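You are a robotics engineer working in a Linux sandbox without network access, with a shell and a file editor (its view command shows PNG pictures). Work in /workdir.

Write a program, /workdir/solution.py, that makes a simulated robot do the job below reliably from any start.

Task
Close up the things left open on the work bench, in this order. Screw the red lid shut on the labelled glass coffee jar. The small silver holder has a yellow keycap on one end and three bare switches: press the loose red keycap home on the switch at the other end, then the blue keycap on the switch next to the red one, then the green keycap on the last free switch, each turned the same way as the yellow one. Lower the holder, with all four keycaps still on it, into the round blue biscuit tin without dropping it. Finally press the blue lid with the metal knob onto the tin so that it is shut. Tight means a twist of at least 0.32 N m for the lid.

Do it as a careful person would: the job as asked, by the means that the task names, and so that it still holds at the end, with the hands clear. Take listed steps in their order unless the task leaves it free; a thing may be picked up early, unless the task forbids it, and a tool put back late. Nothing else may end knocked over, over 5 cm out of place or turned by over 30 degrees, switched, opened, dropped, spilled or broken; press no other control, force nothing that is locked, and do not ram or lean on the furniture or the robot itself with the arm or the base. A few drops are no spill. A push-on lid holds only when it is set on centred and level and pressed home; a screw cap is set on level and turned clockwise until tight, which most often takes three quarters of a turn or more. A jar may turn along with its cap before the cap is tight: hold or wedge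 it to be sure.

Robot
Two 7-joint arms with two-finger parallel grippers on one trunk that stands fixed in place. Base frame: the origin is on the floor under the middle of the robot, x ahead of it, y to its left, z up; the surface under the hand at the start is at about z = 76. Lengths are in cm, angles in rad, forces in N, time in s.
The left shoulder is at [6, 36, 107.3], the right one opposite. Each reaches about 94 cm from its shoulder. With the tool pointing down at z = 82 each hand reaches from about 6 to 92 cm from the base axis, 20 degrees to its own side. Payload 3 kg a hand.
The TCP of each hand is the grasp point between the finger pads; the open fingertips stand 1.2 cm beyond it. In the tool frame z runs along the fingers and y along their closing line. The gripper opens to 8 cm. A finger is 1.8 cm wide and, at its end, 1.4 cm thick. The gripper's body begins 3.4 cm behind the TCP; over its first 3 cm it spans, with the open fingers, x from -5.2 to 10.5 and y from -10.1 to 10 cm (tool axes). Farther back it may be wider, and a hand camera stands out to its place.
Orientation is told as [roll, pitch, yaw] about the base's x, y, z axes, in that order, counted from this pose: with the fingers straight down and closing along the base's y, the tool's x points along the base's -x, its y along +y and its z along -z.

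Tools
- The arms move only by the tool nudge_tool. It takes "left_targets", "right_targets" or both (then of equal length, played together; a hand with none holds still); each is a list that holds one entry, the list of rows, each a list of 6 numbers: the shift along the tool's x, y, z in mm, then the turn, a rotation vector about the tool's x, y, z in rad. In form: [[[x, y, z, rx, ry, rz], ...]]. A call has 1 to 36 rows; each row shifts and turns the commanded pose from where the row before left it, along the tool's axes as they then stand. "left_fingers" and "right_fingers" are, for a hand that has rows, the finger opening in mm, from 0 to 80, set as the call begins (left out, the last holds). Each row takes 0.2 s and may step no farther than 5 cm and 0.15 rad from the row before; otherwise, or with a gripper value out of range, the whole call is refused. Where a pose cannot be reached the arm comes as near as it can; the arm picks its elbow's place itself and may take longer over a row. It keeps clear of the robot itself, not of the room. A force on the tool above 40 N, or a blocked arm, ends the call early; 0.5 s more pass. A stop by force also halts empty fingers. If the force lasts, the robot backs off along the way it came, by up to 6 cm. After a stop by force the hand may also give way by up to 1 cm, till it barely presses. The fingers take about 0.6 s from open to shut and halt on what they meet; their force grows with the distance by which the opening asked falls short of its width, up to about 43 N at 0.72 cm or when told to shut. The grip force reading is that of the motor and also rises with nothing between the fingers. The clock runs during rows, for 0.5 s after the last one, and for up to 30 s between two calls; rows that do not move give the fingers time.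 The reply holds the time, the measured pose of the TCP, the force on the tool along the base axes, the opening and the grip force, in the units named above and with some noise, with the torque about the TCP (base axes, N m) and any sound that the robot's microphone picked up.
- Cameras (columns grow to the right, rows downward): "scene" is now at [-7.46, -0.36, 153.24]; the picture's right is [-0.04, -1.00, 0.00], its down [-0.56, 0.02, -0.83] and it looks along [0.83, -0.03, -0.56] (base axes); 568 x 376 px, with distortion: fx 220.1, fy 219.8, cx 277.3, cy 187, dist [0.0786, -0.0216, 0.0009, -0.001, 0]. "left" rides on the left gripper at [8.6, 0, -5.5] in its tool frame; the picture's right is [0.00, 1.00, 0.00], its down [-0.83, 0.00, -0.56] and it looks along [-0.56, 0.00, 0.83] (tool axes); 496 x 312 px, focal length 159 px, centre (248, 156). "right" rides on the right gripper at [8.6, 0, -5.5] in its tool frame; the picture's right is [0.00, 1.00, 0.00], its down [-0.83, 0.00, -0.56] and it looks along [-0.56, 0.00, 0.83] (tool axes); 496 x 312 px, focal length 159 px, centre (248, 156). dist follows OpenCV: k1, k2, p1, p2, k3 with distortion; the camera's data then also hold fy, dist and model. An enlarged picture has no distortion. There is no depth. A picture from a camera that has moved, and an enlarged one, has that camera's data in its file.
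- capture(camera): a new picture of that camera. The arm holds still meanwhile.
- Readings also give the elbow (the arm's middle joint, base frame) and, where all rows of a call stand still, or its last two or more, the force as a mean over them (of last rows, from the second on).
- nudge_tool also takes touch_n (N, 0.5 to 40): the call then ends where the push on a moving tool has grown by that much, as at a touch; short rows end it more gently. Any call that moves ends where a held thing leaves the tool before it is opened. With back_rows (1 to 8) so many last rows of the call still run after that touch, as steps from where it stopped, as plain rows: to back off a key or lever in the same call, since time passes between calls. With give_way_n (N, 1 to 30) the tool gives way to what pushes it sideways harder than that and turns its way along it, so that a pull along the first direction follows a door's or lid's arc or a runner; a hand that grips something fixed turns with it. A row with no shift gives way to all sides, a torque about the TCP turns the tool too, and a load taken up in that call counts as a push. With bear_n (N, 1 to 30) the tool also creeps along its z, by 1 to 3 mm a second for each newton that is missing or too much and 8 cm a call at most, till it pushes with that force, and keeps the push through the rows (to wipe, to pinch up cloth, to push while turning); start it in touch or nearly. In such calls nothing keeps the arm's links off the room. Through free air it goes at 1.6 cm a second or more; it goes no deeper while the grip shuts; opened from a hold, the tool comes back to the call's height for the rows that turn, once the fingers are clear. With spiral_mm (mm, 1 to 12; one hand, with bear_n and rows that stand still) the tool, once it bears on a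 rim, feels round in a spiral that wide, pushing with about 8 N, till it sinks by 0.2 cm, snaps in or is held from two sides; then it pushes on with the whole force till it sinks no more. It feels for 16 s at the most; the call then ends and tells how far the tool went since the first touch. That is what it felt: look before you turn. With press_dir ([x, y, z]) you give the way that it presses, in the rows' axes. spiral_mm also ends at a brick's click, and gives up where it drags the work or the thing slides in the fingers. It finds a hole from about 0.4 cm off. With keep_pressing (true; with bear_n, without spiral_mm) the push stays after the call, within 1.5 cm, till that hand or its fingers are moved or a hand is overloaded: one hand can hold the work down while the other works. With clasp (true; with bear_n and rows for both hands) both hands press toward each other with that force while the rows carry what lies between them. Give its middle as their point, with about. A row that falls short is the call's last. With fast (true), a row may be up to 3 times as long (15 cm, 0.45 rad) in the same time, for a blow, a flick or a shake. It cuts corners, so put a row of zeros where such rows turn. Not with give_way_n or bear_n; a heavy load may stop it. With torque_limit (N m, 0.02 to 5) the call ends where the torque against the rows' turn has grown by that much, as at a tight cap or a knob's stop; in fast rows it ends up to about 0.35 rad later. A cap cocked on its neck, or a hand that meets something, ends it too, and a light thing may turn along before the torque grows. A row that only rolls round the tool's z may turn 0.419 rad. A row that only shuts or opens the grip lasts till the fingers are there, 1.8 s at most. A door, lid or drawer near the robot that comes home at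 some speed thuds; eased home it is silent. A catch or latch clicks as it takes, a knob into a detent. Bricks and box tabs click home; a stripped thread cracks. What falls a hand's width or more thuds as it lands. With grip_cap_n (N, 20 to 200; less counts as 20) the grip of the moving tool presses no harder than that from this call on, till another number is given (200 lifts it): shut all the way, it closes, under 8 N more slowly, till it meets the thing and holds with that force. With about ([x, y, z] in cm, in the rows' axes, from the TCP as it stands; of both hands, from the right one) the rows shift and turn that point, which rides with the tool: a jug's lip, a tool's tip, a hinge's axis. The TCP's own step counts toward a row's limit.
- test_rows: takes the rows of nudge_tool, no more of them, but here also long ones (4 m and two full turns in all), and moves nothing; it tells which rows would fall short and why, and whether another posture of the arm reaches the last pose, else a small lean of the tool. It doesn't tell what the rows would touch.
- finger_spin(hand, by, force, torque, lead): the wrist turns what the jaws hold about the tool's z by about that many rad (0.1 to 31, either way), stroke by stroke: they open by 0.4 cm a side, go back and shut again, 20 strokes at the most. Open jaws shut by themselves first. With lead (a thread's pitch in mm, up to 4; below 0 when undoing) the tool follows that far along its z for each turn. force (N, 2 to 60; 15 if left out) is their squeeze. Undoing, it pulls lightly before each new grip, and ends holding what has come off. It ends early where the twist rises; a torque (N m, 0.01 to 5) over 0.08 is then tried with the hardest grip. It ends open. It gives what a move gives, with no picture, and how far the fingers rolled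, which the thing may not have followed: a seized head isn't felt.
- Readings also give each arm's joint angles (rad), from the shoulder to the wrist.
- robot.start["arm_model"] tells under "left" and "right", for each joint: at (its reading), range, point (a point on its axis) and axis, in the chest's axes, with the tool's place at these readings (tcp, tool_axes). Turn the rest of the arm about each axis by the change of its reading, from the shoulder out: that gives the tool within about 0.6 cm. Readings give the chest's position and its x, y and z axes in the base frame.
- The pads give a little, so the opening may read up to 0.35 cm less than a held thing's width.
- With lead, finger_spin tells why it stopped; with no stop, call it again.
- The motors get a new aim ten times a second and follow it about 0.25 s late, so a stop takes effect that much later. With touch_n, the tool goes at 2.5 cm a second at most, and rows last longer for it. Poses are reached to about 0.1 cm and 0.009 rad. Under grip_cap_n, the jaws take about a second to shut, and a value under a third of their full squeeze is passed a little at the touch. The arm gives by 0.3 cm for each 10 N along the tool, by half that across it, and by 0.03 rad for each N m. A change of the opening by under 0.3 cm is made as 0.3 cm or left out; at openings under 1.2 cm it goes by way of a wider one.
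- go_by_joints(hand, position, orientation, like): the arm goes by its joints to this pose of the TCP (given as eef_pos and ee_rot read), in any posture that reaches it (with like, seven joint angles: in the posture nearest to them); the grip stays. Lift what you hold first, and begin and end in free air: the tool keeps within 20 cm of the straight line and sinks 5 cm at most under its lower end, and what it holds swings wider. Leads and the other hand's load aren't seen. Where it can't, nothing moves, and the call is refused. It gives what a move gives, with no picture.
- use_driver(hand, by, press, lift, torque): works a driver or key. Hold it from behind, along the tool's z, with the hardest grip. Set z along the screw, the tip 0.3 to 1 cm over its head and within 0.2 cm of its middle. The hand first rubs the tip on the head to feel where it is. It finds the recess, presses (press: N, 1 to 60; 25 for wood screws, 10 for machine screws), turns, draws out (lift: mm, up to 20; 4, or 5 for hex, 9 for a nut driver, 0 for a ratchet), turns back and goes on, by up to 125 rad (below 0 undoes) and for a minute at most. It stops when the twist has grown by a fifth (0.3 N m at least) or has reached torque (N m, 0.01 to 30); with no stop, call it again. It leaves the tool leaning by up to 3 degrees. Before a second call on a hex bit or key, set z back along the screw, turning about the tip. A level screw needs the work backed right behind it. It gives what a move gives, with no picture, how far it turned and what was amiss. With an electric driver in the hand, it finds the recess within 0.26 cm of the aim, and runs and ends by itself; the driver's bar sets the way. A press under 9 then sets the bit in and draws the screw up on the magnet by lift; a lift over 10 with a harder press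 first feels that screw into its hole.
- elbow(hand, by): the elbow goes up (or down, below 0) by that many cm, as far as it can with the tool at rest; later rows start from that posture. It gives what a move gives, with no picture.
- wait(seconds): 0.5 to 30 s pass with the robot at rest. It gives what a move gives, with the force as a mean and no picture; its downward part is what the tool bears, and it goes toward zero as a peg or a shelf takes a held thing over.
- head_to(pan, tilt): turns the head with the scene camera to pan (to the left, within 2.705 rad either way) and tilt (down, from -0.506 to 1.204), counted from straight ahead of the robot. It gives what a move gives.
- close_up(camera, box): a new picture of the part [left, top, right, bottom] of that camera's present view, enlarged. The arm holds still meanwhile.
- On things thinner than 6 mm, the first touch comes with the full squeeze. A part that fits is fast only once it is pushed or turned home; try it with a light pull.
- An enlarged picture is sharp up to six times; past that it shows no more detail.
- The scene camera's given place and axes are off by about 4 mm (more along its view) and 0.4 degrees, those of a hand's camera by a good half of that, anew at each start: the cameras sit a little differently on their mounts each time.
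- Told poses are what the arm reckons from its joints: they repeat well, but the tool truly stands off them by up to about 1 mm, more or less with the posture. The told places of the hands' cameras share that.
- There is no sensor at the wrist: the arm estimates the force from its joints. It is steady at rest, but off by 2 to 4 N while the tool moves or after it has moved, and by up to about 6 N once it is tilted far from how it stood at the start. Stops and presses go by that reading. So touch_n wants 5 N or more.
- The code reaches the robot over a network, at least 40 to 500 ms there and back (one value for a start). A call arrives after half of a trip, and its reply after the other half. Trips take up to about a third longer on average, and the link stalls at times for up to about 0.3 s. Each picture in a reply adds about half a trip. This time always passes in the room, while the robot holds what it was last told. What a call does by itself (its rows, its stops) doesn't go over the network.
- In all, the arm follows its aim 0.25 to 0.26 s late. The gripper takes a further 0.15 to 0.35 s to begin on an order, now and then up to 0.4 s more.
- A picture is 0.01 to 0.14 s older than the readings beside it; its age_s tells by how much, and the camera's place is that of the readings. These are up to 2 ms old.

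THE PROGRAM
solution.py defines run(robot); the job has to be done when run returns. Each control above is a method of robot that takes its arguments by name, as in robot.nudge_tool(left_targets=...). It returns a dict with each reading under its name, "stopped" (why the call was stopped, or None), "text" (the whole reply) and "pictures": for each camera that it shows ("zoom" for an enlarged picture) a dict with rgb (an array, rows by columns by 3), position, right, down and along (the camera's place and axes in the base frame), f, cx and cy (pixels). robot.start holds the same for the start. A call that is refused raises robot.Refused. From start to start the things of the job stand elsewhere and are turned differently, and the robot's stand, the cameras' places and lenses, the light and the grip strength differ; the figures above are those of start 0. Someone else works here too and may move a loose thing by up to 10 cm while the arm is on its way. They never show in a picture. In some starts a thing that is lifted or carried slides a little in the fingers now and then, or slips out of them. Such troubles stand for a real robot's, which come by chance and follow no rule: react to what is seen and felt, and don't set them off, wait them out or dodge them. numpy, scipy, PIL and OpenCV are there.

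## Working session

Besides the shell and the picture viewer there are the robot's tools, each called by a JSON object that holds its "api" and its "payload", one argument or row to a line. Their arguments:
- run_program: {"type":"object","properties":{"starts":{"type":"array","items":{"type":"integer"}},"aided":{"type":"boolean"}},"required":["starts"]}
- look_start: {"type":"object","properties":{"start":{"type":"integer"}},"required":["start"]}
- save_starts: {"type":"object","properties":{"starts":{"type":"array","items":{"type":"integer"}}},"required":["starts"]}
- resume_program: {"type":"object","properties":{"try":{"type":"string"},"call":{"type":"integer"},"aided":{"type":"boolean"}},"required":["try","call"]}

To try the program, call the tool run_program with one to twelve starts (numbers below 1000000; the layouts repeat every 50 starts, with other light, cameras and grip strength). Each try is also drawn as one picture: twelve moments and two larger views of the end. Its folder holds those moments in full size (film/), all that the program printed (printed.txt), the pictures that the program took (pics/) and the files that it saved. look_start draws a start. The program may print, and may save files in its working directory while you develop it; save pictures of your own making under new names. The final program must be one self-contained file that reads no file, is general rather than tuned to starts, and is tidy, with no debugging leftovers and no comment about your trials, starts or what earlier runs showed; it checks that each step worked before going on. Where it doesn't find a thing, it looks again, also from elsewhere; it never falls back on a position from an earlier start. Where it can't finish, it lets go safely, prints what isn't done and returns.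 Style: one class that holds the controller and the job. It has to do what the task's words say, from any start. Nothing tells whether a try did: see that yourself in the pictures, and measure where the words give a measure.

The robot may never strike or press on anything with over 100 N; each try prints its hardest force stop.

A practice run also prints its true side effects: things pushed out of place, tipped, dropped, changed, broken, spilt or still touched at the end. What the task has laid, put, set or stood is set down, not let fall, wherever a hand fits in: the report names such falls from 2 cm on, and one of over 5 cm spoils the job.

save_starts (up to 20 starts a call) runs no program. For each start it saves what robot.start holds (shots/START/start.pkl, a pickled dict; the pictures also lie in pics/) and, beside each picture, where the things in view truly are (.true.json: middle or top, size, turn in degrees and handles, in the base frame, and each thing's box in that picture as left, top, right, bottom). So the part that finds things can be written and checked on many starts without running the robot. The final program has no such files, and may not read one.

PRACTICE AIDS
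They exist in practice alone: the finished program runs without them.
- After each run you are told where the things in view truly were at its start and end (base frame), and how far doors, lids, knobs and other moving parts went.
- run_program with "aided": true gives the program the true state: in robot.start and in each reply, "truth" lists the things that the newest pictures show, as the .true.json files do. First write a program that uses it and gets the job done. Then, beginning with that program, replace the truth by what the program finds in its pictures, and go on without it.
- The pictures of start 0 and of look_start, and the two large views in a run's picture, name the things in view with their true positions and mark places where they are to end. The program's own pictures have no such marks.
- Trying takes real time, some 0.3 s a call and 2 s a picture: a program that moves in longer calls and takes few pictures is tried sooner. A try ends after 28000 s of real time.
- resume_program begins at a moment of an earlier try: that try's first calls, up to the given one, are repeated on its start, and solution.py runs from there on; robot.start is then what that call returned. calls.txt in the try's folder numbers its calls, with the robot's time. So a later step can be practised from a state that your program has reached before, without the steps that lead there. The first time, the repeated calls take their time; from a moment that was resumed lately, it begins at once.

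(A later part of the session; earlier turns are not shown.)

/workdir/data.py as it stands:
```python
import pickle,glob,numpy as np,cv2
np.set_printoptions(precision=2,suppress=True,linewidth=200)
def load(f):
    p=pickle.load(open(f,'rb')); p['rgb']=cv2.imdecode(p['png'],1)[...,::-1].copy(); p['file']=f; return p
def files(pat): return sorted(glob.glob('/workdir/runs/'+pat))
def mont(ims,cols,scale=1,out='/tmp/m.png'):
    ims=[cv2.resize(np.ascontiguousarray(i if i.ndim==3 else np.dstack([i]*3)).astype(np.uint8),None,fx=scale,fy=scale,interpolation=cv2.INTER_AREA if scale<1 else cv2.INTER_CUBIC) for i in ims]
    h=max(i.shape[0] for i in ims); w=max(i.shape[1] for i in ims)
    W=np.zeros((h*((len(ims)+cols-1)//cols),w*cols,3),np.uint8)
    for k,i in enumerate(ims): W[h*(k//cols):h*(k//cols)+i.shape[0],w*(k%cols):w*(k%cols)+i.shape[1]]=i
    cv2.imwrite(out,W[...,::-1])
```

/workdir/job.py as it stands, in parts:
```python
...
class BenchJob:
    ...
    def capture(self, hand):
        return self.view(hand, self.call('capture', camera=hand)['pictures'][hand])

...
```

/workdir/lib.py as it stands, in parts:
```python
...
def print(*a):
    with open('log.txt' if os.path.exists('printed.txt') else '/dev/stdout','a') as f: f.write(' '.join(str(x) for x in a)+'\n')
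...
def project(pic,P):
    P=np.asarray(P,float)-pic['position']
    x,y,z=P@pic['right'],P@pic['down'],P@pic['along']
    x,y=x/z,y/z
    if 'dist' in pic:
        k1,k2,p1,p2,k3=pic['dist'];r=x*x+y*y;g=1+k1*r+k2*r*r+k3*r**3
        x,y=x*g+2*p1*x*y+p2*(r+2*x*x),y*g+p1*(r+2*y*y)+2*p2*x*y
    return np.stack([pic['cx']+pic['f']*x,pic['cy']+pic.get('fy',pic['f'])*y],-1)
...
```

```bash
cd /workdir; cat vw.py | head -60; cat lib.py | head -50; cat start0/pics/000_scene.json
```

```text
from data import *
import job
from job import *
class Fake(BenchJob):
    def __init__(s,p):
        h=p['camera']; s.state=p['state']; s.held=p['held']; s.cast={h:p['cal'][0]}; s.mount_error={h:p['cal'][1]}
        s.shoulder={'left':np.array([6,36,107.3]),'right':np.array([6,-36,107.3])}; s.places=p['places']; s.fitted=p['fitted']; s.lid_on=p['lid_on']
def V(pat,load_=True):
    for f in files(pat):
        p=load(f); s=Fake(p); v=s.view(p['camera'],p,load_); v['p']=p; v['s']=s; v['pose']=s.measured(p['camera']); v['id']=f.split('/')[-2]+'/'+f.split('/')[-1][:4]
        yield v
def draw(v,parts,pose,scale=1):
    im=v['p']['rgb'].copy()
    for P,_ in parts: cv2.polylines(im,[cv2.convexHull((pixels(v,placed(P,pose))*8).astype(np.int32))],True,(255,255,255),1,cv2.LINE_AA,3)
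    return im
import numpy as np, cv2, os, pickle, json
from scipy.spatial.transform import Rotation as Rot
np.set_printoptions(precision=3,suppress=True,linewidth=200)
def print(*a):
    with open('log.txt' if os.path.exists('printed.txt') else '/dev/stdout','a') as f: f.write(' '.join(str(x) for x in a)+'\n')
R0=np.diag([-1.,1,-1])
def Rz(a): return Rot.from_rotvec([0,0,a]).as_matrix()
def Ry(a): return Rot.from_rotvec([0,a,0]).as_matrix()
def Rx(a): return Rot.from_rotvec([a,0,0]).as_matrix()
def down(yaw): return Rz(yaw)@R0
def rows(p,R,p1,R1,step=3,turn=.12):
    rv=Rot.from_matrix(R.T@R1).as_rotvec()
    n=int(max(1,np.ceil(np.linalg.norm(p1-p)/step),np.ceil(np.linalg.norm(rv)/turn)))
    out=[]
    for i in range(n):
        Ri=R@Rot.from_rotvec(rv*i/n).as_matrix()
        out.append([*(Ri.T@(p1-p)/n*10),*(rv/n)])
    return [[float(x) for x in r] for r in out]
def project(pic,P):
    P=np.asarray(P,float)-pic['position']
    x,y,z=P@pic['right'],P@pic['down'],P@pic['along']
    x,y=x/z,y/z
    if 'dist' in pic:
        k1,k2,p1,p2,k3=pic['dist'];r=x*x+y*y;g=1+k1*r+k2*r*r+k3*r**3
        x,y=x*g+2*p1*x*y+p2*(r+2*x*x),y*g+p1*(r+2*y*y)+2*p2*x*y
    return np.stack([pic['cx']+pic['f']*x,pic['cy']+pic.get('fy',pic['f'])*y],-1)
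class Dev:
    def __init__(s,robot):
        s.robot=robot; s.r=dict(robot.start); s.n=0; s.pics={}
    def call(s,name,**kw):
        r=getattr(s.robot,name)(**kw)
        s.r.update(r); s.last=r
        return r
    def pose(s,h): return np.array(s.r[h+'_eef_pos']), Rot.from_euler('xyz',s.r[h+'_ee_rot']).as_matrix()@R0
    def show(s,h,tag=''):
        r=s.r
        extra=[l for l in s.last['text'].split('\n') if not l.startswith(('stops so far','left_','right_','chest','head','clock','left joints','right joints'))]
        print(tag,r['clock'],h,r[h+'_eef_pos'],r[h+'_ee_rot'],'F',r[h+'_contact_force'],'T',r[h+'_torque'],'gap',r[h+'_finger_gap'],r[h+'_grasp_force'],'stop',(s.last['stopped'] or '')[:60],[e[:200] for e in extra if e!=s.last['stopped']])
    def move(s,h,p1=None,R1=None,fingers=None,step=3,turn=.12,tag='',hold=0,**kw):
        p,R=s.pose(h)
        p1=p if p1 is None else np.array(p1,float); R1=R if R1 is None else R1
        rs=rows(p,R,p1,R1,step,turn)+[[0.]*6]*hold
        if fingers is not None: kw[h+'_fingers']=fingers
        for i in range(0,len(rs),36):
            r=s.call('nudge_tool',**{h+'_targets':[rs[i:i+36]]},**kw)
            if r['stopped']: break
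        s.show(h,tag)
        return r
    def rel(s,h,rs,fingers=None,tag='',**kw):
        if fingers is not None: kw[h+'_fingers']=fingers
{"position": [-7.46, -0.36, 153.24], "right": [-0.0396, -0.9992, 0.0], "down": [-0.5622, 0.0223, -0.8267], "along": [0.8261, -0.0328, -0.5626], "f": 220.1, "cx": 277.3, "cy": 187.0, "fy": 219.8, "dist": [0.0786, -0.0216, 0.0009, -0.001, 0], "model": "radial", "age_s": 0.016}
```

View /workdir/runs/045_start32/film/06_770s.png

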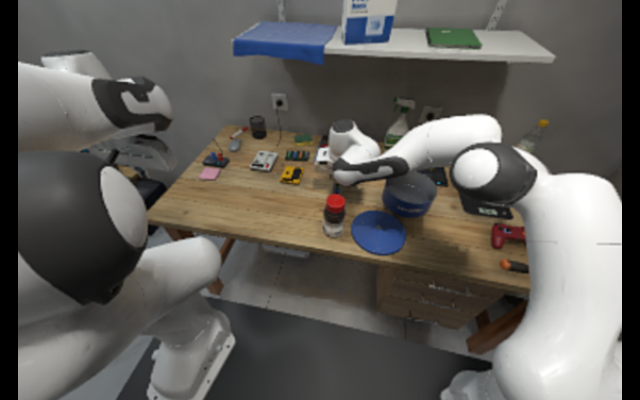

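```bash
cd /workdir; cat > fa.py <<'E'
import pickle,glob,numpy as np,kin,cv2,sys
from lib import project
ims=[]
for n in sys.argv[1:]:
    st=pickle.load(open('/workdir/shots/%s/start.pkl'%n,'rb')); kin.st=st; kin.CH=np.array(st['chest position'])
    pic=st['pictures']['scene']; im=cv2.resize(pic['rgb'][...,::-1],None,fx=2,fy=2,interpolation=cv2.INTER_CUBIC).copy()
    for h in ('left','right'):
        P,R,pts,axs=kin.fk(h,st[h+'_joint angles']); print(h,st[h+'_joint angles'],axs[5],pts[3:])
        w=pts[5]; 
        for t in range(-12,13,3):
            u=project(pic,w+t*axs[5])*2; cv2.circle(im,tuple(u.astype(int).tolist()),3,(0,0,255) if t>0 else (255,0,0) if t<0 else (0,255,0),-1)
        for t in range(0,39,3):
            u=project(pic,w-t*axs[4])*2; cv2.circle(im,tuple(u.astype(int).tolist()),2,(0,255,255),-1)
    ims.append(im[:400])
cv2.imwrite('/tmp/m.png',np.vstack(ims))
E
ls shots | tr '\n' ' '; python fa.py 0 3 7
```

```text
0 1 10 11 12 13 14 15 16 17 18 19 2 20 21 22 23 24 25 26 27 28 29 3 4 5 6 7 8 9 left [0.159, -0.419, 0.099, 2.517, 0.045, 1.042, 0.227] [0.225 0.974 0.001] [[  0.569  36.027 139.515]
 [ 36.85   27.288 127.269]
 [ 36.85   27.288 127.269]
 [ 45.429  25.322 116.575]]
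right [0.187, -0.031, 0.105, 2.136, 0.003, 1.037, 0.291] [-0.286  0.958 -0.001] [[ 12.927 -33.823 139.151]
 [ 48.609 -23.146 126.686]
 [ 48.609 -23.146 126.686]
 [ 57.033 -20.632 115.987]]
left [0.127, -0.169, 0.106, 2.244, 0.021, 1.066, 0.223] [ 0.219  0.976 -0.001] [[  8.636  34.778 139.827]
 [ 45.28   26.347 128.47 ]
 [ 45.28   26.347 128.47 ]
 [ 53.863  24.408 117.761]]
right [0.251, -0.22, 0.12, 2.133, 0.03, 1.225, 0.358] [-0.351  0.937  0.002] [[  6.821 -34.781 139.93 ]
 [ 43.195 -20.886 134.753]
 [ 43.195 -20.886 134.753]
 [ 51.446 -17.772 124.078]]
left [0.253, -0.127, 0.08, 2.117, 0.01, 1.152, 0.33] [0.322 0.947 0.001] [[  9.866  34.332 139.67 ]
 [ 46.219  21.871 131.565]
 [ 46.219  21.871 131.565]
 [ 54.544  19.052 120.853]]
right [0.089, 0.073, 0.04, 1.988, -0.003, 1.084, 0.129] [-0.13   0.992  0.   ] [[ 16.462 -34.727 138.196]
 [ 53.917 -29.851 127.396]
 [ 53.917 -29.851 127.396]
 [ 62.603 -28.711 116.667]]
```

View /tmp/m.png

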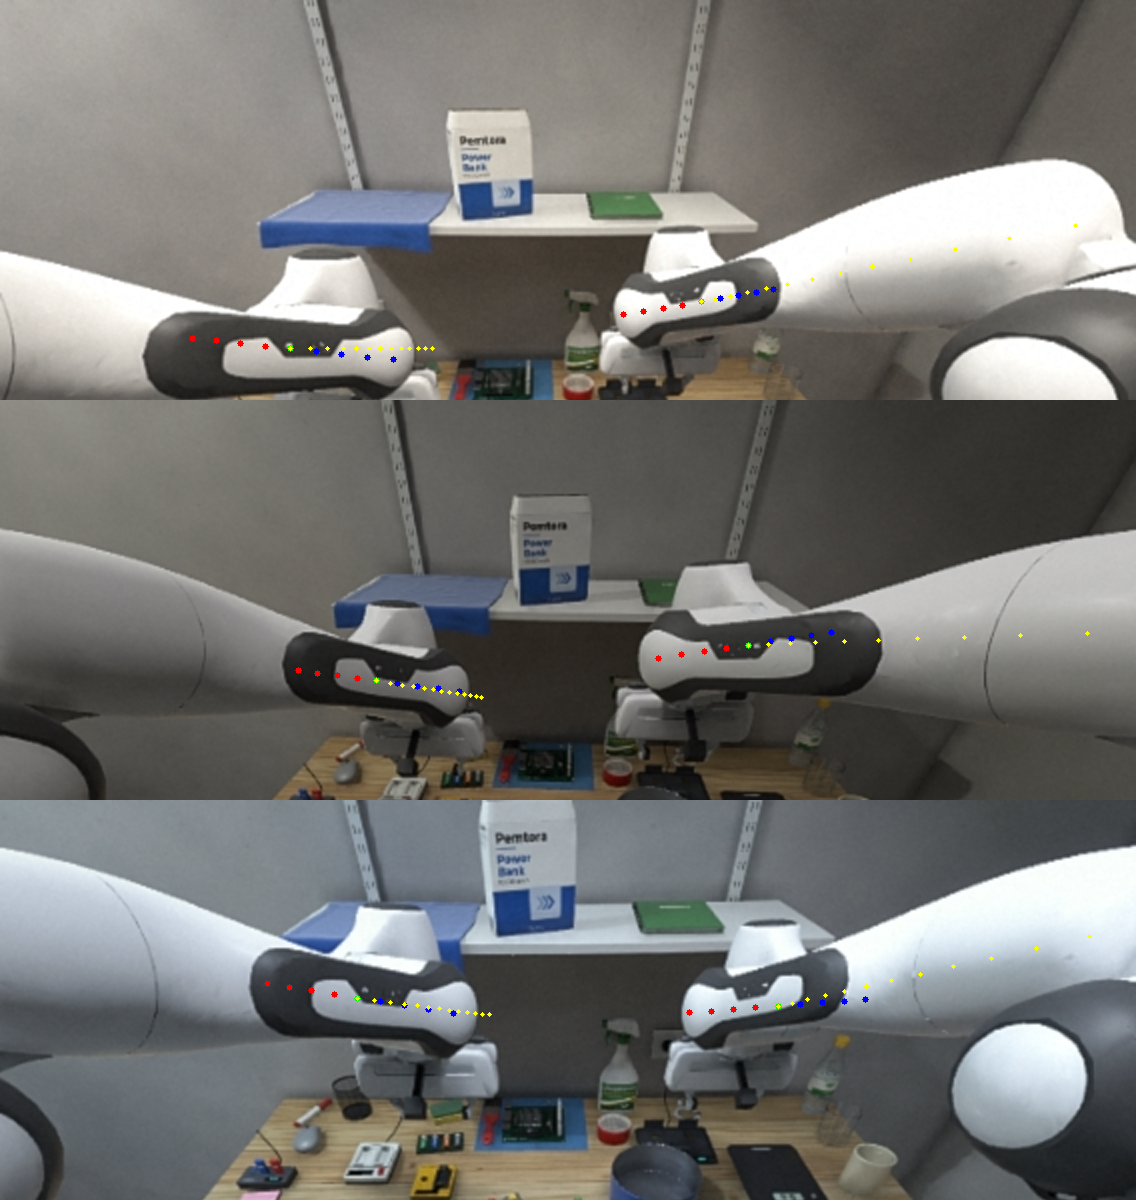

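```bash
cd /workdir; grep -m1 -n "leant" runs/045_start32/log.txt; cat > mz.py <<'E'
import sys,glob,cv2,numpy as np,json,os
d,a,b=sys.argv[1],int(sys.argv[2]),int(sys.argv[3]); W=int(sys.argv[4]) if len(sys.argv)>4 else 6
fs=sorted((int(os.path.basename(f).split('_')[0]),f) for f in glob.glob('/workdir/runs/%s/pics/*_zoom.png'%d))
ims=[]
for n,f in fs:
    if a<=n<=b:
        im=cv2.resize(cv2.imread(f),(248,156),interpolation=cv2.INTER_AREA); j=json.load(open(f[:-3]+'json'))
        cv2.putText(im,'%d %s'%(n,np.round(j['position']).astype(int).tolist()),(2,14),0,.45,(255,255,255),1,cv2.LINE_AA); ims.append(im)
while len(ims)%W: ims.append(ims[0]*0)
cv2.imwrite('/tmp/m.png',np.vstack([np.hstack(ims[i:i+W]) for i in range(0,len(ims),W)]))
E
python mz.py 044_start39 330 615
```

```text
508:335 689.0 r lower<take<fetch [70.02  7.13 79.57  3.16  0.28 -0.01] F [0.2, -0.4, -0.2] Tz 0.14 g 5.85 0.0  ['the right forearm leant on something, up to 45 N', 'hardest press of base, trunk or arm so far: 44 N', 'stopped in row 16 (right hand): the arm was blocked (forearm on something outside); the commanded pose is now ']
```

View /tmp/m.png

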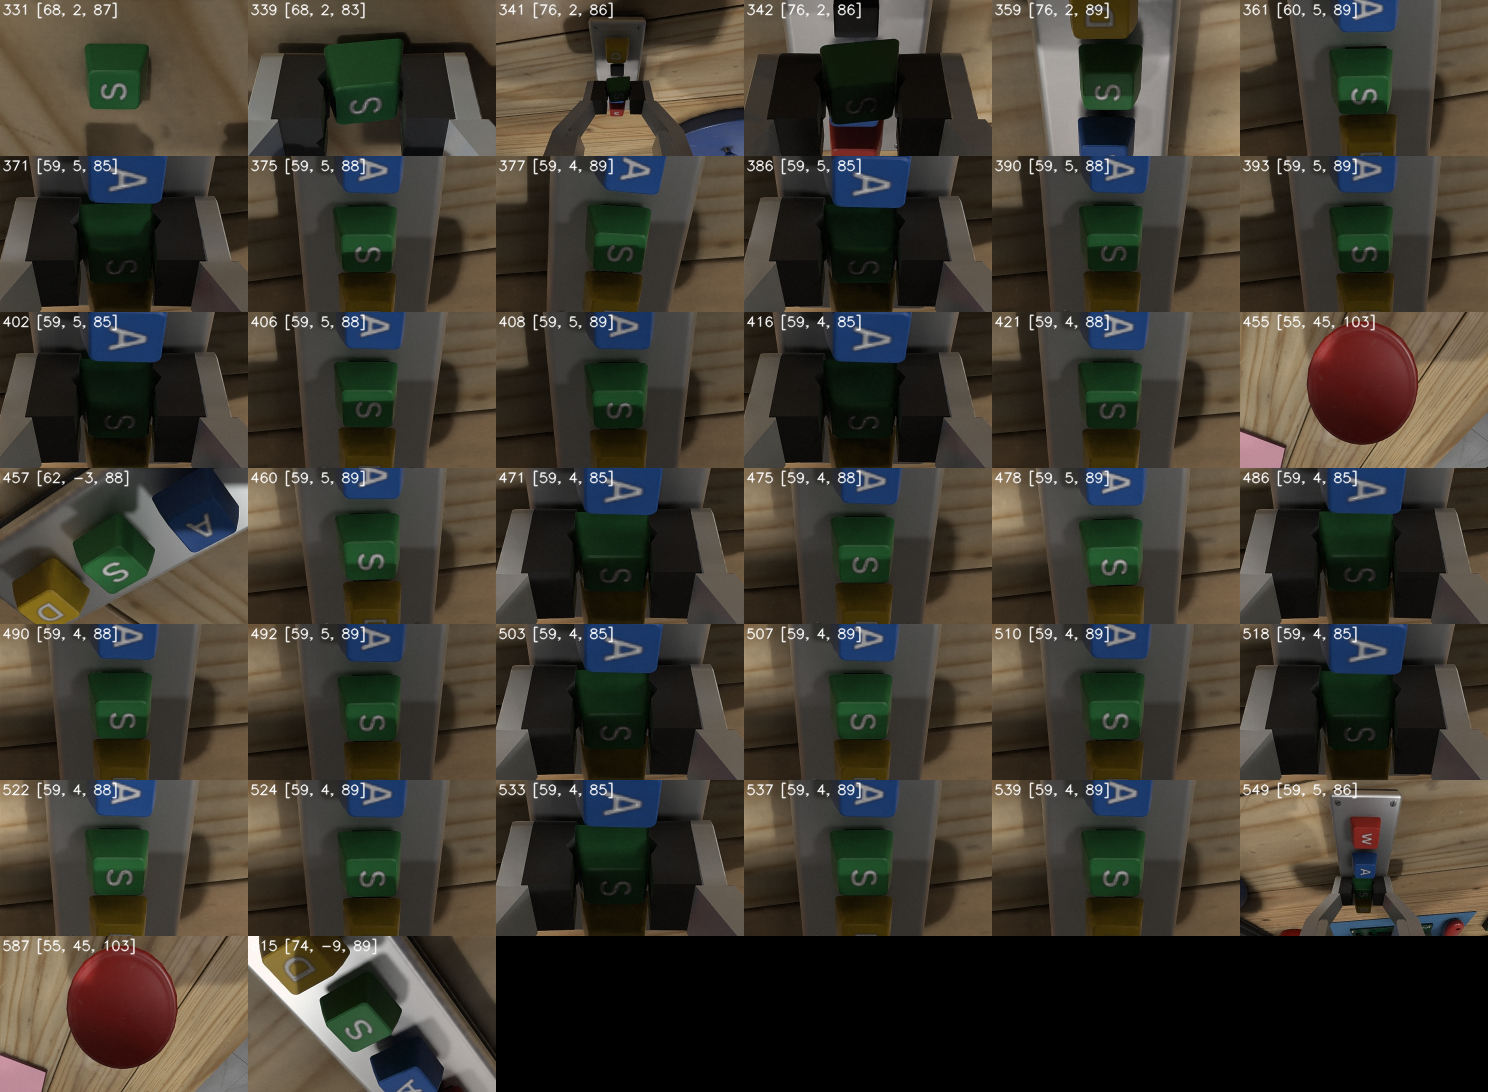

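```bash
cd /workdir; sed -n 305,350p runs/044_start39/calls.txt | tr '\n' ';'; echo; grep -n close_up runs/044_start39/calls.txt | awk '{print $1}' | tr '\n' ' '; cat runs/044_start39/pics/342_zoom.json; ls runs/044_start39/pics/*zoom.png | xargs -n1 basename | sort -n | tr '\n' ' '
```

```text
305 526.0 s nudge_tool;306 526.8 s nudge_tool;307 528.8 s nudge_tool;308 531.2 s nudge_tool;309 532.2 s nudge_tool;310 534.2 s nudge_tool;311 536.2 s nudge_tool;312 537.9 s nudge_tool;313 539.4 s nudge_tool;314 541.0 s nudge_tool;315 542.5 s nudge_tool;316 543.6 s nudge_tool;317 545.0 s nudge_tool;318 545.2 s close_up;319 552.4 s nudge_tool;320 552.5 s close_up;321 553.5 s nudge_tool;322 556.1 s nudge_tool;323 556.9 s nudge_tool;324 558.1 s nudge_tool;325 560.1 s nudge_tool;326 561.1 s nudge_tool;327 562.9 s nudge_tool;328 564.5 s nudge_tool;329 564.6 s close_up;330 565.9 s nudge_tool;331 567.5 s nudge_tool;332 569.1 s nudge_tool;333 569.2 s close_up;334 571.5 s nudge_tool;335 571.6 s close_up;336 573.0 s nudge_tool;337 575.6 s nudge_tool;338 576.5 s nudge_tool;339 577.7 s nudge_tool;340 579.7 s nudge_tool;341 580.7 s nudge_tool;342 582.3 s nudge_tool;343 583.9 s nudge_tool;344 584.0 s close_up;345 585.3 s nudge_tool;346 587.1 s nudge_tool;347 588.7 s nudge_tool;348 588.8 s close_up;349 591.0 s nudge_tool;350 591.1 s close_up;
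32:32 60:60 61:61 63:63 69:69 70:70 79:79 102:102 111:111 113:113 116:116 130:130 132:132 140:140 142:142 143:143 155:155 157:157 165:165 169:169 171:171 179:179 183:183 185:185 193:193 197:197 199:199 210:210 213:213 214:214 231:231 233:233 241:241 246:246 248:248 250:250 261:261 264:264 275:275 277:277 285:285 289:289 291:291 299:299 301:301 302:302 318:318 320:320 329:329 333:333 335:335 344:344 348:348 350:350 359:359 363:363 365:365 373:373 377:377 409:409 411:411 414:414 425:425 429:429 431:431 439:439 443:443 445:445 456:456 460:460 462:462 470:470 474:474 476:476 485:485 489:489 491:491 500:500 537:537 563:563 597:597 599:599 631:631 657:657 688:688 690:690 725:725 751:751 784:784 787:787 819:819 845:845 878:878 880:880 914:914 938:938 972:972 974:974 {"position": [76.29, 2.47, 86.24], "right": [-0.1674, -0.9859, 0.0023], "down": [-0.8142, 0.1396, 0.5635], "along": [-0.556, 0.0925, -0.8261], "f": 849.4, "cx": 234.7, "cy": -153.3, "age_s": 0.023}042_zoom.png 079_zoom.png 080_zoom.png 083_zoom.png 090_zoom.png 091_zoom.png 102_zoom.png 129_zoom.png 139_zoom.png 141_zoom.png 144_zoom.png 159_zoom.png 162_zoom.png 170_zoom.png 172_zoom.png 173_zoom.png 187_zoom.png 189_zoom.png 197_zoom.png 201_zoom.png 204_zoom.png 212_zoom.png 216_zoom.png 219_zoom.png 227_zoom.png 231_zoom.png 233_zoom.png 245_zoom.png 248_zoom.png 249_zoom.png 267_zoom.png 269_zoom.png 278_zoom.png 283_zoom.png 285_zoom.png 288_zoom.png 299_zoom.png 302_zoom.png 314_zoom.png 316_zoom.png 324_zoom.png 329_zoom.png 331_zoom.png 339_zoom.png 341_zoom.png 342_zoom.png 359_zoom.png 361_zoom.png 371_zoom.png 375_zoom.png 377_zoom.png 386_zoom.png 390_zoom.png 393_zoom.png 402_zoom.png 406_zoom.png 408_zoom.png 416_zoom.png 421_zoom.png 455_zoom.png 457_zoom.png 460_zoom.png 471_zoom.png 475_zoom.png 478_zoom.png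 486_zoom.png 490_zoom.png 492_zoom.png 503_zoom.png 507_zoom.png 510_zoom.png 518_zoom.png 522_zoom.png 524_zoom.png 533_zoom.png 537_zoom.png 539_zoom.png 549_zoom.png 587_zoom.png 615_zoom.png 650_zoom.png 652_zoom.png 686_zoom.png 713_zoom.png 745_zoom.png 747_zoom.png 783_zoom.png 810_zoom.png 844_zoom.png 847_zoom.png 880_zoom.png 907_zoom.png 941_zoom.png 943_zoom.png 978_zoom.png 1002_zoom.png 1037_zoom.png 1039_zoom.png 
```

```bash
cd /workdir; cat > solution.py <<'E'
def run(robot):
    def show(r):
        print([l[:200] for l in r['text'].split('\n') if not l.startswith(('right','chest','head','left_joint','left_elbow','left joints'))])
        print([(t['name'],t['centre'],t.get('tilt'),t.get('yaw'),t.get('foot_top_z')) for t in r.get('truth',[]) if 'keycap' in t['name']])
    show(robot.start)
    show(robot.capture(camera='left'))
E
```

```text
(no output)
```

{"api": "resume_program", "payload": {
  "try": "044_start39",
  "call": 308,
  "aided": true
}}

```text
start 39: the program ran to its end; ended at 531 s after 1 calls; force stops 0; side effects: none; picture: runs/046_start39/film.png
truly, at the start (base frame, cm): coffee jar middle [53.9, 46.9, 84.1], turned -155.0 degrees; keycap holder middle [66.5, 4.5, 77.0], turned -11.0 degrees; biscuit tin middle [65.0, -22.0, 80.2], turned -90.0 degrees; microfibre cloth middle [90.9, 32.4, 127.0], its own corners [[77.4, 49.3, 122.8], [77.9, 17.1, 122.3], [106.2, 16.1, 127.4], [106.4, 48.5, 127.3]], 94% lying open; test button middle [70.0, 31.2, 78.1], slid to -0.0 (shut 0.0, open 0.2); cell tester middle [70.0, 29.0, 77.8], turned -90.0 degrees; charger switch middle [72.0, 41.6, 78.9], turned to 10.0 degrees (shut 10.0, open -10.0); red keycap middle [64.0, 15.0, 76.5], turned 0.0 degrees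; lid middle [45.5, -11.0, 77.7], turned -90.0 degrees; blue keycap middle [56.0, 15.0, 76.5], turned 0.0 degrees; lid middle [44.0, 19.0, 77.3], turned -90.0 degrees; power bank box middle [87.8, 4.4, 136.5], turned -69.0 degrees; cell charger middle [77.0, 45.0, 78.1], turned -90.0 degrees; rechargeable cell middle [85.9, 31.8, 76.9], turned 7.0 degrees; rechargeable cell middle [86.2, 28.9, 76.9], turned 7.0 degrees; rechargeable cell middle [85.5, 34.7, 76.9], turned 7.0 degrees
truly, at the end (base frame, cm): coffee jar middle [54.1, 46.8, 84.1], turned -154.0 degrees; keycap holder middle [66.5, 4.4, 77.0], turned -10.0 degrees; biscuit tin middle [65.0, -22.0, 80.2], turned -90.0 degrees; green keycap middle [68.0, 3.9, 78.6], turned -11.0 degrees; yellow keycap middle [70.4, 3.7, 78.5], turned -10.0 degrees; blue keycap middle [65.2, 4.6, 78.5], turned -11.0 degrees; red keycap middle [62.7, 5.0, 78.5], turned -11.0 degrees; cell tester middle [70.0, 29.0, 77.8], turned -90.0 degrees; lid middle [45.5, -11.0, 77.7], turned -90.0 degrees; black memory module middle [95.0, 1.7, 78.4], turned -90.0 degrees; white memory module middle [95.0, -1.1, 78.4], turned -90.0 degrees; spare mainboard middle [95.0, 6.0, 77.6], turned -90.0 degrees; antistatic mat middle [95.7, 6.5, 76.1], turned -90.0 degrees; ramekin middle [89.0, -15.5, 78.3], turned -90.0 degrees; rechargeable cell middle [86.2, 28.9, 76.9], turned 7.0 degrees; cross screwdriver middle [40.0, -60.0, 77.5], turned -90.0 degrees
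truly, parts that move: test button slides from 0 (shut) to 2 (open) mm: -0 at the start, -0 to -0 on the way, -0 at the end; charger switch turns from 10 (shut) to -10 (open) degrees: 10 at the start, 10 to 10 on the way, 10 at the end; spare blue thumb stick turns from 0 (shut) to 22 (open) degrees: 0 at the start, 0 to 0 on the way, 0 at the end; spare orange thumb stick turns from 0 (shut) to 22 (open) degrees: 0 at the start, 0 to 0 on the way, 0 at the end; spare direction pad slides from 0 (shut) to 2 (open) mm: -0 at the start, -0 to -0 on the way, -0 at the end; spare back bumper slides from 0 (shut) to 1 (open) mm: -0 at the start, -0 to -0 on the way, -0 at the end; kitchen scale tare button slides from 0 (shut) to 2 (open) mm: -0 at the start, -0 to -0 on the way, -0 at the end
['clock: 531.2', 'left_eef_pos: [67.83, 3.97, 79.32]', 'left_ee_rot: [-0.005, -0.002, 2.957]', 'left_contact_force: [-0.4, -1.0, -0.1]', 'left_mean force: [-0.39, -1.08, 0.19]', 'left_torque: [-0.03, 0.0, 0.1]', 'left_finger_gap: 2.64', 'left_grasp_force: 0.2']
[('keycap holder', [66.5, 4.4, 77.0], 0, -10.0, [76.0, 77.9]), ('green keycap', [68.0, 3.9, 78.6], 0, -11.0, [78.1, 79.0]), ('yellow keycap', [70.4, 3.7, 78.5], 0, -10.0, [78.0, 78.9]), ('blue keycap', [65.2, 4.6, 78.5], 0, -11.0, [78.0, 78.9]), ('red keycap', [62.7, 5.0, 78.5], 0, -11.0, [78.0, 78.9])]
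['taken']
[('keycap holder', [66.5, 4.4, 77.0], 0, -10.0, [76.0, 77.9]), ('green keycap', [68.0, 3.9, 78.6], 0, -11.0, [78.1, 79.0]), ('yellow keycap', [70.4, 3.7, 78.5], 0, -10.0, [78.0, 78.9]), ('blue keycap', [65.2, 4.6, 78.5], 0, -11.0, [78.0, 78.9]), ('red keycap', [62.7, 5.0, 78.5], 0, -11.0, [78.0, 78.9])]
```

{"api": "resume_program", "payload": {
  "try": "044_start39",
  "call": 329,
  "aided": true
}}

```text
start 39: the program ran to its end; ended at 565 s after 1 calls; force stops 0; side effects: sampler is still touched; keycap green is still touched; picture: runs/047_start39/film.png
truly, at the start (base frame, cm): coffee jar middle [53.9, 46.9, 84.1], turned -155.0 degrees; keycap holder middle [66.5, 4.5, 77.0], turned -11.0 degrees; biscuit tin middle [65.0, -22.0, 80.2], turned -90.0 degrees; microfibre cloth middle [90.9, 32.4, 127.0], its own corners [[77.4, 49.3, 122.8], [77.9, 17.1, 122.3], [106.2, 16.1, 127.4], [106.4, 48.5, 127.3]], 94% lying open; test button middle [70.0, 31.2, 78.1], slid to -0.0 (shut 0.0, open 0.2); cell tester middle [70.0, 29.0, 77.8], turned -90.0 degrees; charger switch middle [72.0, 41.6, 78.9], turned to 10.0 degrees (shut 10.0, open -10.0); red keycap middle [64.0, 15.0, 76.5], turned 0.0 degrees; lid middle [45.5, -11.0, 77.7], turned -90.0 degrees; blue keycap middle [56.0, 15.0, 76.5], turned 0.0 degrees; lid middle [44.0, 19.0, 77.3], turned -90.0 degrees; power bank box middle [87.8, 4.4, 136.5], turned -69.0 degrees; cell charger middle [77.0, 45.0, 78.1], turned -90.0 degrees; rechargeable cell middle [85.9, 31.8, 76.9], turned 7.0 degrees; rechargeable cell middle [86.2, 28.9, 76.9], turned 7.0 degrees; rechargeable cell middle [85.5, 34.7, 76.9], turned 7.0 degrees
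truly, at the end (base frame, cm): coffee jar middle [54.1, 46.8, 84.1], turned -154.0 degrees; keycap holder middle [66.5, 4.2, 77.3], turned -11.0 degrees; biscuit tin middle [65.0, -22.0, 80.2], turned -90.0 degrees; green keycap middle [67.9, 3.9, 78.8], turned -10.0 degrees; yellow keycap middle [70.4, 3.5, 78.8], turned -11.0 degrees; blue keycap middle [65.3, 4.5, 78.8], turned -12.0 degrees; red keycap middle [62.7, 5.0, 78.8], turned -12.0 degrees; cell tester middle [70.0, 29.0, 77.8], turned -90.0 degrees; lid middle [45.5, -11.0, 77.7], turned -90.0 degrees; black memory module middle [95.0, 1.7, 78.4], turned -90.0 degrees; white memory module middle [95.0, -1.1, 78.4], turned -90.0 degrees; spare mainboard middle [95.0, 6.0, 77.6], turned -90.0 degrees; antistatic mat middle [95.7, 6.5, 76.1], turned -90.0 degrees; ramekin middle [89.0, -15.5, 78.3], turned -90.0 degrees; rechargeable cell middle [86.6, 26.0, 76.9], turned 7.0 degrees; rechargeable cell middle [86.2, 28.9, 76.9], turned 7.0 degrees
truly, parts that move: test button slides from 0 (shut) to 2 (open) mm: -0 at the start, -0 to -0 on the way, -0 at the end; charger switch turns from 10 (shut) to -10 (open) degrees: 10 at the start, 10 to 10 on the way, 10 at the end
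['5.20 times; it has an f, cx and cy of its own']
[('keycap holder', [66.5, 4.2, 77.3], 0, -11.0, [76.3, 78.3]), ('green keycap', [67.9, 3.9, 78.8], 3, -10.0, [78.3, 79.3]), ('yellow keycap', [70.4, 3.5, 78.8], 0, -11.0, [78.3, 79.3]), ('blue keycap', [65.2, 4.5, 78.8], 0, -12.0, [78.3, 79.3]), ('red keycap', [62.7, 5.0, 78.8], 0, -12.0, [78.3, 79.3])]
['taken']
[('keycap holder', [66.5, 4.2, 77.3], 0, -11.0, [76.3, 78.3]), ('green keycap', [67.9, 3.9, 78.8], 3, -10.0, [78.3, 79.3]), ('yellow keycap', [70.4, 3.5, 78.8], 0, -11.0, [78.3, 79.3]), ('blue keycap', [65.3, 4.5, 78.8], 0, -12.0, [78.3, 79.3]), ('red keycap', [62.7, 5.0, 78.8], 0, -12.0, [78.3, 79.3])]
```

{"api": "resume_program", "payload": {
  "try": "044_start39",
  "call": 316,
  "aided": true
}}

```text
start 39: the program ran to its end; ended at 544 s after 1 calls; force stops 0; side effects: none; picture: runs/048_start39/film.png
truly, at the start (base frame, cm): coffee jar middle [53.9, 46.9, 84.1], turned -155.0 degrees; keycap holder middle [66.5, 4.5, 77.0], turned -11.0 degrees; biscuit tin middle [65.0, -22.0, 80.2], turned -90.0 degrees; microfibre cloth middle [90.9, 32.4, 127.0], its own corners [[77.4, 49.3, 122.8], [77.9, 17.1, 122.3], [106.2, 16.1, 127.4], [106.4, 48.5, 127.3]], 94% lying open; test button middle [70.0, 31.2, 78.1], slid to -0.0 (shut 0.0, open 0.2); cell tester middle [70.0, 29.0, 77.8], turned -90.0 degrees; charger switch middle [72.0, 41.6, 78.9], turned to 10.0 degrees (shut 10.0, open -10.0); red keycap middle [64.0, 15.0, 76.5], turned 0.0 degrees; lid middle [45.5, -11.0, 77.7], turned -90.0 degrees; blue keycap middle [56.0, 15.0, 76.5], turned 0.0 degrees; lid middle [44.0, 19.0, 77.3], turned -90.0 degrees; power bank box middle [87.8, 4.4, 136.5], turned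 -69.0 degrees; cell charger middle [77.0, 45.0, 78.1], turned -90.0 degrees; rechargeable cell middle [85.9, 31.8, 76.9], turned 7.0 degrees; rechargeable cell middle [86.2, 28.9, 76.9], turned 7.0 degrees; rechargeable cell middle [85.5, 34.7, 76.9], turned 7.0 degrees
truly, at the end (base frame, cm): coffee jar middle [54.1, 46.8, 84.1], turned -154.0 degrees; keycap holder middle [66.5, 4.3, 77.0], turned -10.0 degrees; biscuit tin middle [65.0, -22.0, 80.2], turned -90.0 degrees; green keycap middle [67.9, 3.9, 78.4], turned -11.0 degrees; yellow keycap middle [70.4, 3.7, 78.5], turned -10.0 degrees; blue keycap middle [65.2, 4.6, 78.5], turned -11.0 degrees; red keycap middle [62.7, 5.0, 78.5], turned -11.0 degrees; tester bay spring middle [67.5, 27.0, 78.7], slid to -0.0 (shut 0.0, open 0.3); cell tester middle [70.0, 29.0, 77.8], turned -90.0 degrees; lid middle [45.5, -11.0, 77.7], turned -90.0 degrees; black memory module middle [95.0, 1.7, 78.4], turned -90.0 degrees; white memory module middle [95.0, -1.1, 78.4], turned -90.0 degrees; spare mainboard middle [95.0, 6.0, 77.6], turned -90.0 degrees; antistatic mat middle [95.7, 6.5, 76.1], turned -90.0 degrees; ramekin middle [89.0, -15.5, 78.3], turned -90.0 degrees; rechargeable cell middle [86.6, 26.0, 76.9], turned 7.0 degrees
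truly, parts that move: test button slides from 0 (shut) to 2 (open) mm: -0 at the start, -0 to -0 on the way, -0 at the end; charger switch turns from 10 (shut) to -10 (open) degrees: 10 at the start, 10 to 10 on the way, 10 at the end; tester bay spring slides from 0 (shut) to 3 (open) mm: -0 at the start, -0 to -0 on the way, -0 at the end
['clock: 543.6', 'left_eef_pos: [67.83, 4.0, 82.61]', 'left_ee_rot: [-0.005, -0.002, 2.957]', 'left_contact_force: [-0.4, -0.3, -0.2]', 'left_torque: [0.13, -0.04, 0.07]', 'left_finger_gap: 0.0', 'left_grasp_force: 30.4']
[('keycap holder', [66.5, 4.3, 77.0], 0, -10.0, [76.0, 77.9]), ('green keycap', [67.9, 3.9, 78.4], 0, -11.0, [77.9, 78.9]), ('yellow keycap', [70.4, 3.7, 78.5], 0, -10.0, [78.0, 78.9]), ('blue keycap', [65.2, 4.6, 78.5], 0, -11.0, [78.0, 78.9]), ('red keycap', [62.7, 5.0, 78.5], 0, -11.0, [78.0, 78.9])]
['taken']
[('keycap holder', [66.5, 4.3, 77.0], 0, -10.0, [76.0, 77.9]), ('green keycap', [67.9, 3.9, 78.4], 0, -11.0, [77.9, 78.9]), ('yellow keycap', [70.4, 3.7, 78.5], 0, -10.0, [78.0, 78.9]), ('blue keycap', [65.2, 4.6, 78.5], 0, -11.0, [78.0, 78.9]), ('red keycap', [62.7, 5.0, 78.5], 0, -11.0, [78.0, 78.9])]
```

{"api": "resume_program", "payload": {
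  "try": "044_start39",
  "call": 327,
  "aided": true
}}

```text
start 39: the program ran to its end; ended at 563 s after 1 calls; force stops 0; side effects: sampler is still touched; keycap green is still touched; picture: runs/049_start39/film.png
truly, at the start (base frame, cm): coffee jar middle [53.9, 46.9, 84.1], turned -155.0 degrees; keycap holder middle [66.5, 4.5, 77.0], turned -11.0 degrees; biscuit tin middle [65.0, -22.0, 80.2], turned -90.0 degrees; microfibre cloth middle [90.9, 32.4, 127.0], its own corners [[77.4, 49.3, 122.8], [77.9, 17.1, 122.3], [106.2, 16.1, 127.4], [106.4, 48.5, 127.3]], 94% lying open; test button middle [70.0, 31.2, 78.1], slid to -0.0 (shut 0.0, open 0.2); cell tester middle [70.0, 29.0, 77.8], turned -90.0 degrees; charger switch middle [72.0, 41.6, 78.9], turned to 10.0 degrees (shut 10.0, open -10.0); red keycap middle [64.0, 15.0, 76.5], turned 0.0 degrees; lid middle [45.5, -11.0, 77.7], turned -90.0 degrees; blue keycap middle [56.0, 15.0, 76.5], turned 0.0 degrees; lid middle [44.0, 19.0, 77.3], turned -90.0 degrees; power bank box middle [87.8, 4.4, 136.5], turned -69.0 degrees; cell charger middle [77.0, 45.0, 78.1], turned -90.0 degrees; rechargeable cell middle [85.9, 31.8, 76.9], turned 7.0 degrees; rechargeable cell middle [86.2, 28.9, 76.9], turned 7.0 degrees; rechargeable cell middle [85.5, 34.7, 76.9], turned 7.0 degrees
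truly, at the end (base frame, cm): coffee jar middle [54.1, 46.8, 84.1], turned -154.0 degrees; keycap holder middle [66.5, 4.2, 77.0], turned -11.0 degrees; biscuit tin middle [65.0, -22.0, 80.2], turned -90.0 degrees; green keycap middle [68.0, 3.8, 78.5], turned -10.0 degrees; yellow keycap middle [70.4, 3.5, 78.4], turned -11.0 degrees; blue keycap middle [65.3, 4.5, 78.4], turned -12.0 degrees; red keycap middle [62.7, 5.0, 78.4], turned -11.0 degrees; cell tester middle [70.0, 29.0, 77.8], turned -90.0 degrees; lid middle [45.5, -11.0, 77.7], turned -90.0 degrees; black memory module middle [95.0, 1.7, 78.4], turned -90.0 degrees; white memory module middle [95.0, -1.1, 78.4], turned -90.0 degrees; spare mainboard middle [95.0, 6.0, 77.6], turned -90.0 degrees; antistatic mat middle [95.7, 6.5, 76.1], turned -90.0 degrees; ramekin middle [89.0, -15.5, 78.3], turned -90.0 degrees; rechargeable cell middle [86.6, 26.0, 76.9], turned 7.0 degrees; rechargeable cell middle [86.2, 28.9, 76.9], turned 7.0 degrees
truly, parts that move: test button slides from 0 (shut) to 2 (open) mm: -0 at the start, -0 to -0 on the way, -0 at the end; charger switch turns from 10 (shut) to -10 (open) degrees: 10 at the start, 10 to 10 on the way, 10 at the end
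['clock: 562.9', 'left_eef_pos: [67.92, 3.79, 78.82]', 'left_ee_rot: [0.0, 0.0, -0.181]', 'left_contact_force: [-0.9, -1.2, 5.0]', 'left_mean force: [-1.12, -0.95, 5.03]', 'left_torque: [-0.04, -0.02, -0.06]', 'left_finger_gap: 1.63', 'left_grasp_force: 15.6']
[('keycap holder', [66.5, 4.2, 77.0], 0, -11.0, [76.0, 77.9]), ('green keycap', [68.0, 3.8, 78.5], 3, -10.0, [78.0, 79.0]), ('yellow keycap', [70.4, 3.5, 78.4], 0, -11.0, [78.0, 78.9]), ('blue keycap', [65.3, 4.5, 78.4], 0, -12.0, [78.0, 78.9]), ('red keycap', [62.7, 5.0, 78.4], 0, -11.0, [78.0, 78.9])]
['taken']
[('keycap holder', [66.5, 4.2, 77.0], 0, -11.0, [76.0, 77.9]), ('green keycap', [68.0, 3.8, 78.5], 3, -10.0, [78.0, 79.0]), ('yellow keycap', [70.4, 3.5, 78.4], 0, -11.0, [78.0, 78.9]), ('blue keycap', [65.3, 4.5, 78.4], 0, -12.0, [78.0, 78.9]), ('red keycap', [62.7, 5.0, 78.4], 0, -11.0, [78.0, 78.9])]
```

```bash
cd /workdir; grep -n -E "SWITCH_BODY|^KEYCAP|^SIGHT" -A2 parts/05_pictures.py | head -30; cat runs/044_start30/printed.txt runs/044_start33/printed.txt; python mz.py 044_start30 0 200
```

```text
34:KEYCAP = np.vstack([block(1.725, 1.725, 0, 0.05), block(1.24, 1.24, 1.01)])
35-RED_LID = np.vstack([drum(3.25, 0), drum(3.19, 2.49)])
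36:SWITCH_BODY = block(1.135, 1.135, 1.65, 1.95)
37-# The convex parts whose outlines give a thing's place, each with its colour.
38-OUTLINES = {'red lid': [(RED_LID, 'red')],
--
47:SIGHT = {'red lid': (1.3, 5.0, 0.5), 'jar': (15.7, 5.0, 0.36), 'tin': (8.5, 12.0, 0.33),
48-         'blue lid': (2.0, 11.0, 0.33), 'holder': (2.0, 7.5, 0.44), **{cap: (0.6, 2.2, 0.45) for cap in CAPS}}
49-# How each thing looks from above: (colour, height, where around its middle, weight).
done: finding the things
done: reading the yellow keycap
trouble: the jar is not where it was
done: screwing the jar shut
done: fitting the red keycap
done: fitting the blue keycap
done: fitting the green keycap
done: lowering the holder into the tin
done: shutting the tin
done: standing the jar back
done: finding the things
done: reading the yellow keycap
done: screwing the jar shut
trouble: the red keycap lies awkwardly
done: fitting the red keycap
done: fitting the blue keycap
done: fitting the green keycap
done: lowering the holder into the tin
done: shutting the tin
done: standing the jar back
```

View /tmp/m.png

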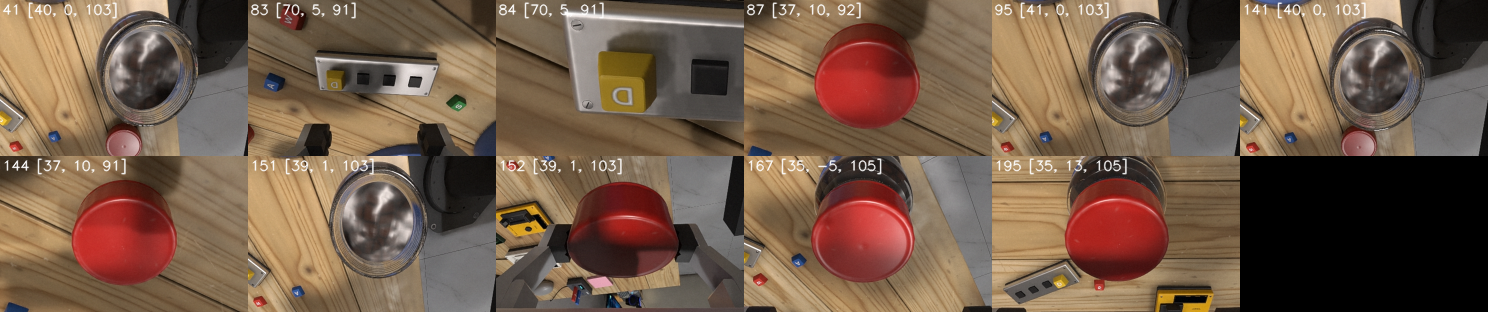

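```bash
cd /workdir; cat lab3.py | head -60; cat lab4.py
```

```text
import dev
from dev import *
class Lab(Logged):
    """drop each cap somewhere awkward, then fit it"""
    def spoil(s,cap,rng,mode):
        s.inspect(cap)
        def choose():
            return [o for o in s.grips(cap)][0][1:]
        hand,grip=s.fetch(cap,choose); place=s.held[hand][2]; H=s.places['holder']
        if mode==0:
            c=place[:3]+[0,0,0]
        else:
            c=H[:3]+heading(H[3])*(SWITCH[cap]+rng.uniform(-1,1))+heading(H[3]+PI/2)*rng.uniform(-1,1)*(1 if mode==1 else 2.5)+[0,0,1.2]
        az=s.azimuth(hand,c)
        pose=np.r_[c+[0,0,4.2],az+PI+rng.uniform(-.6,.6)*0-SIDE[hand]*0+SIDE[hand]*rng.uniform(0,1),0,0]
        s.travel(hand,pose); pose[4]=rng.uniform(.7,1.0) if mode==0 else rng.uniform(0,.8); s.move(hand,pose)
        s.let_go(hand,place); log('SPOILT',mode); s.recover(); s.look_around()
    def run(s):
        rng=np.random.default_rng(int(abs(s.aim['right'][0])*1000))
        s.survey()
        for k,cap in enumerate(CAPS):
            try:
                s.arrange_holder(); s.spoil(cap,rng,(k+rng.integers(3))%3)
            except Trouble as e: log('LABTROUBLE',e); s.recover(); s.look_around()
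            if not s.attempt(lambda:s.fit_keycap(cap),4): print('not done',cap); break
        s.finish()
import dev
from dev import *
class Moves(Logged):
    """makes the program's belief wrong, as if things had been moved"""
    def __init__(s,robot):
        super().__init__(robot); s.rng=np.random.default_rng(int(abs(s.aim['right'][0])*1000)); s.done=set(); s.on=False
    def shift(s,key,name,p=.45):
        if not s.on or (key,name) in s.done: return
        s.done.add((key,name))
        if s.rng.random()>p: return
        for _ in range(200):
            pl=s.places[name].copy(); pl[:3]+=s.rng.choice([1.5,2.5,4,7,10])*heading(s.rng.uniform(0,7))
            if name in CAPS+('holder',): pl[3]+=s.rng.uniform(-.4,.4)
            if s.is_free(name,pl,.5): break
        else: return
        log('FAKE MOVE',key,name,pl-s.places[name]); s.places[name]=pl
    def survey(s): super().survey(); s.on=True
    def fetch(s,name,choose): s.shift('fetch',name); return super().fetch(name,choose)
    def look_into_jar(s,hand):
        if s.held[hand]: s.shift('into','jar')
        return super().look_into_jar(hand)
    def hover_over_switch(s,hand,cap,grip): s.shift(cap,'holder',.25); return super().hover_over_switch(hand,cap,grip)
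    def best_packing(s,hand): s.shift('pack','tin'); return super().best_packing(hand)
    def travel(s,hand,goal,**k):
        return super().travel(hand,goal,**k)
class Slips(Logged):
    """lets go of things in the middle of a carry"""
    def __init__(s,robot):
        super().__init__(robot); s.rng=np.random.default_rng(int(abs(s.aim['right'][0])*1000)); s.done=set()
    def move(s,hand,*path,**k):
        h=s.held[hand]
        if h and h[0] not in s.done and h[0] not in CAPS and len(path)>2:
            s.done.add(h[0]); pose=s.aim[hand].copy(); up=s.rng.choice([1,3,6,10]) if h[0]!='jar' else .6
            pose[2]+=up; d=path[-1][:2]-pose[:2]; pose[:2]+=d/np.linalg.norm(d)*s.rng.uniform(0,2)
            s.follow(hand,[pose]); log('FAKE SLIP',h[0],up)
            s.follow(hand,[],fingers=min(80,10*s.gap(hand)+8),rest=3); s.follow(hand,[],fingers=0,rest=4) if up>4 else None
        return super().move(hand,*path,**k)
```

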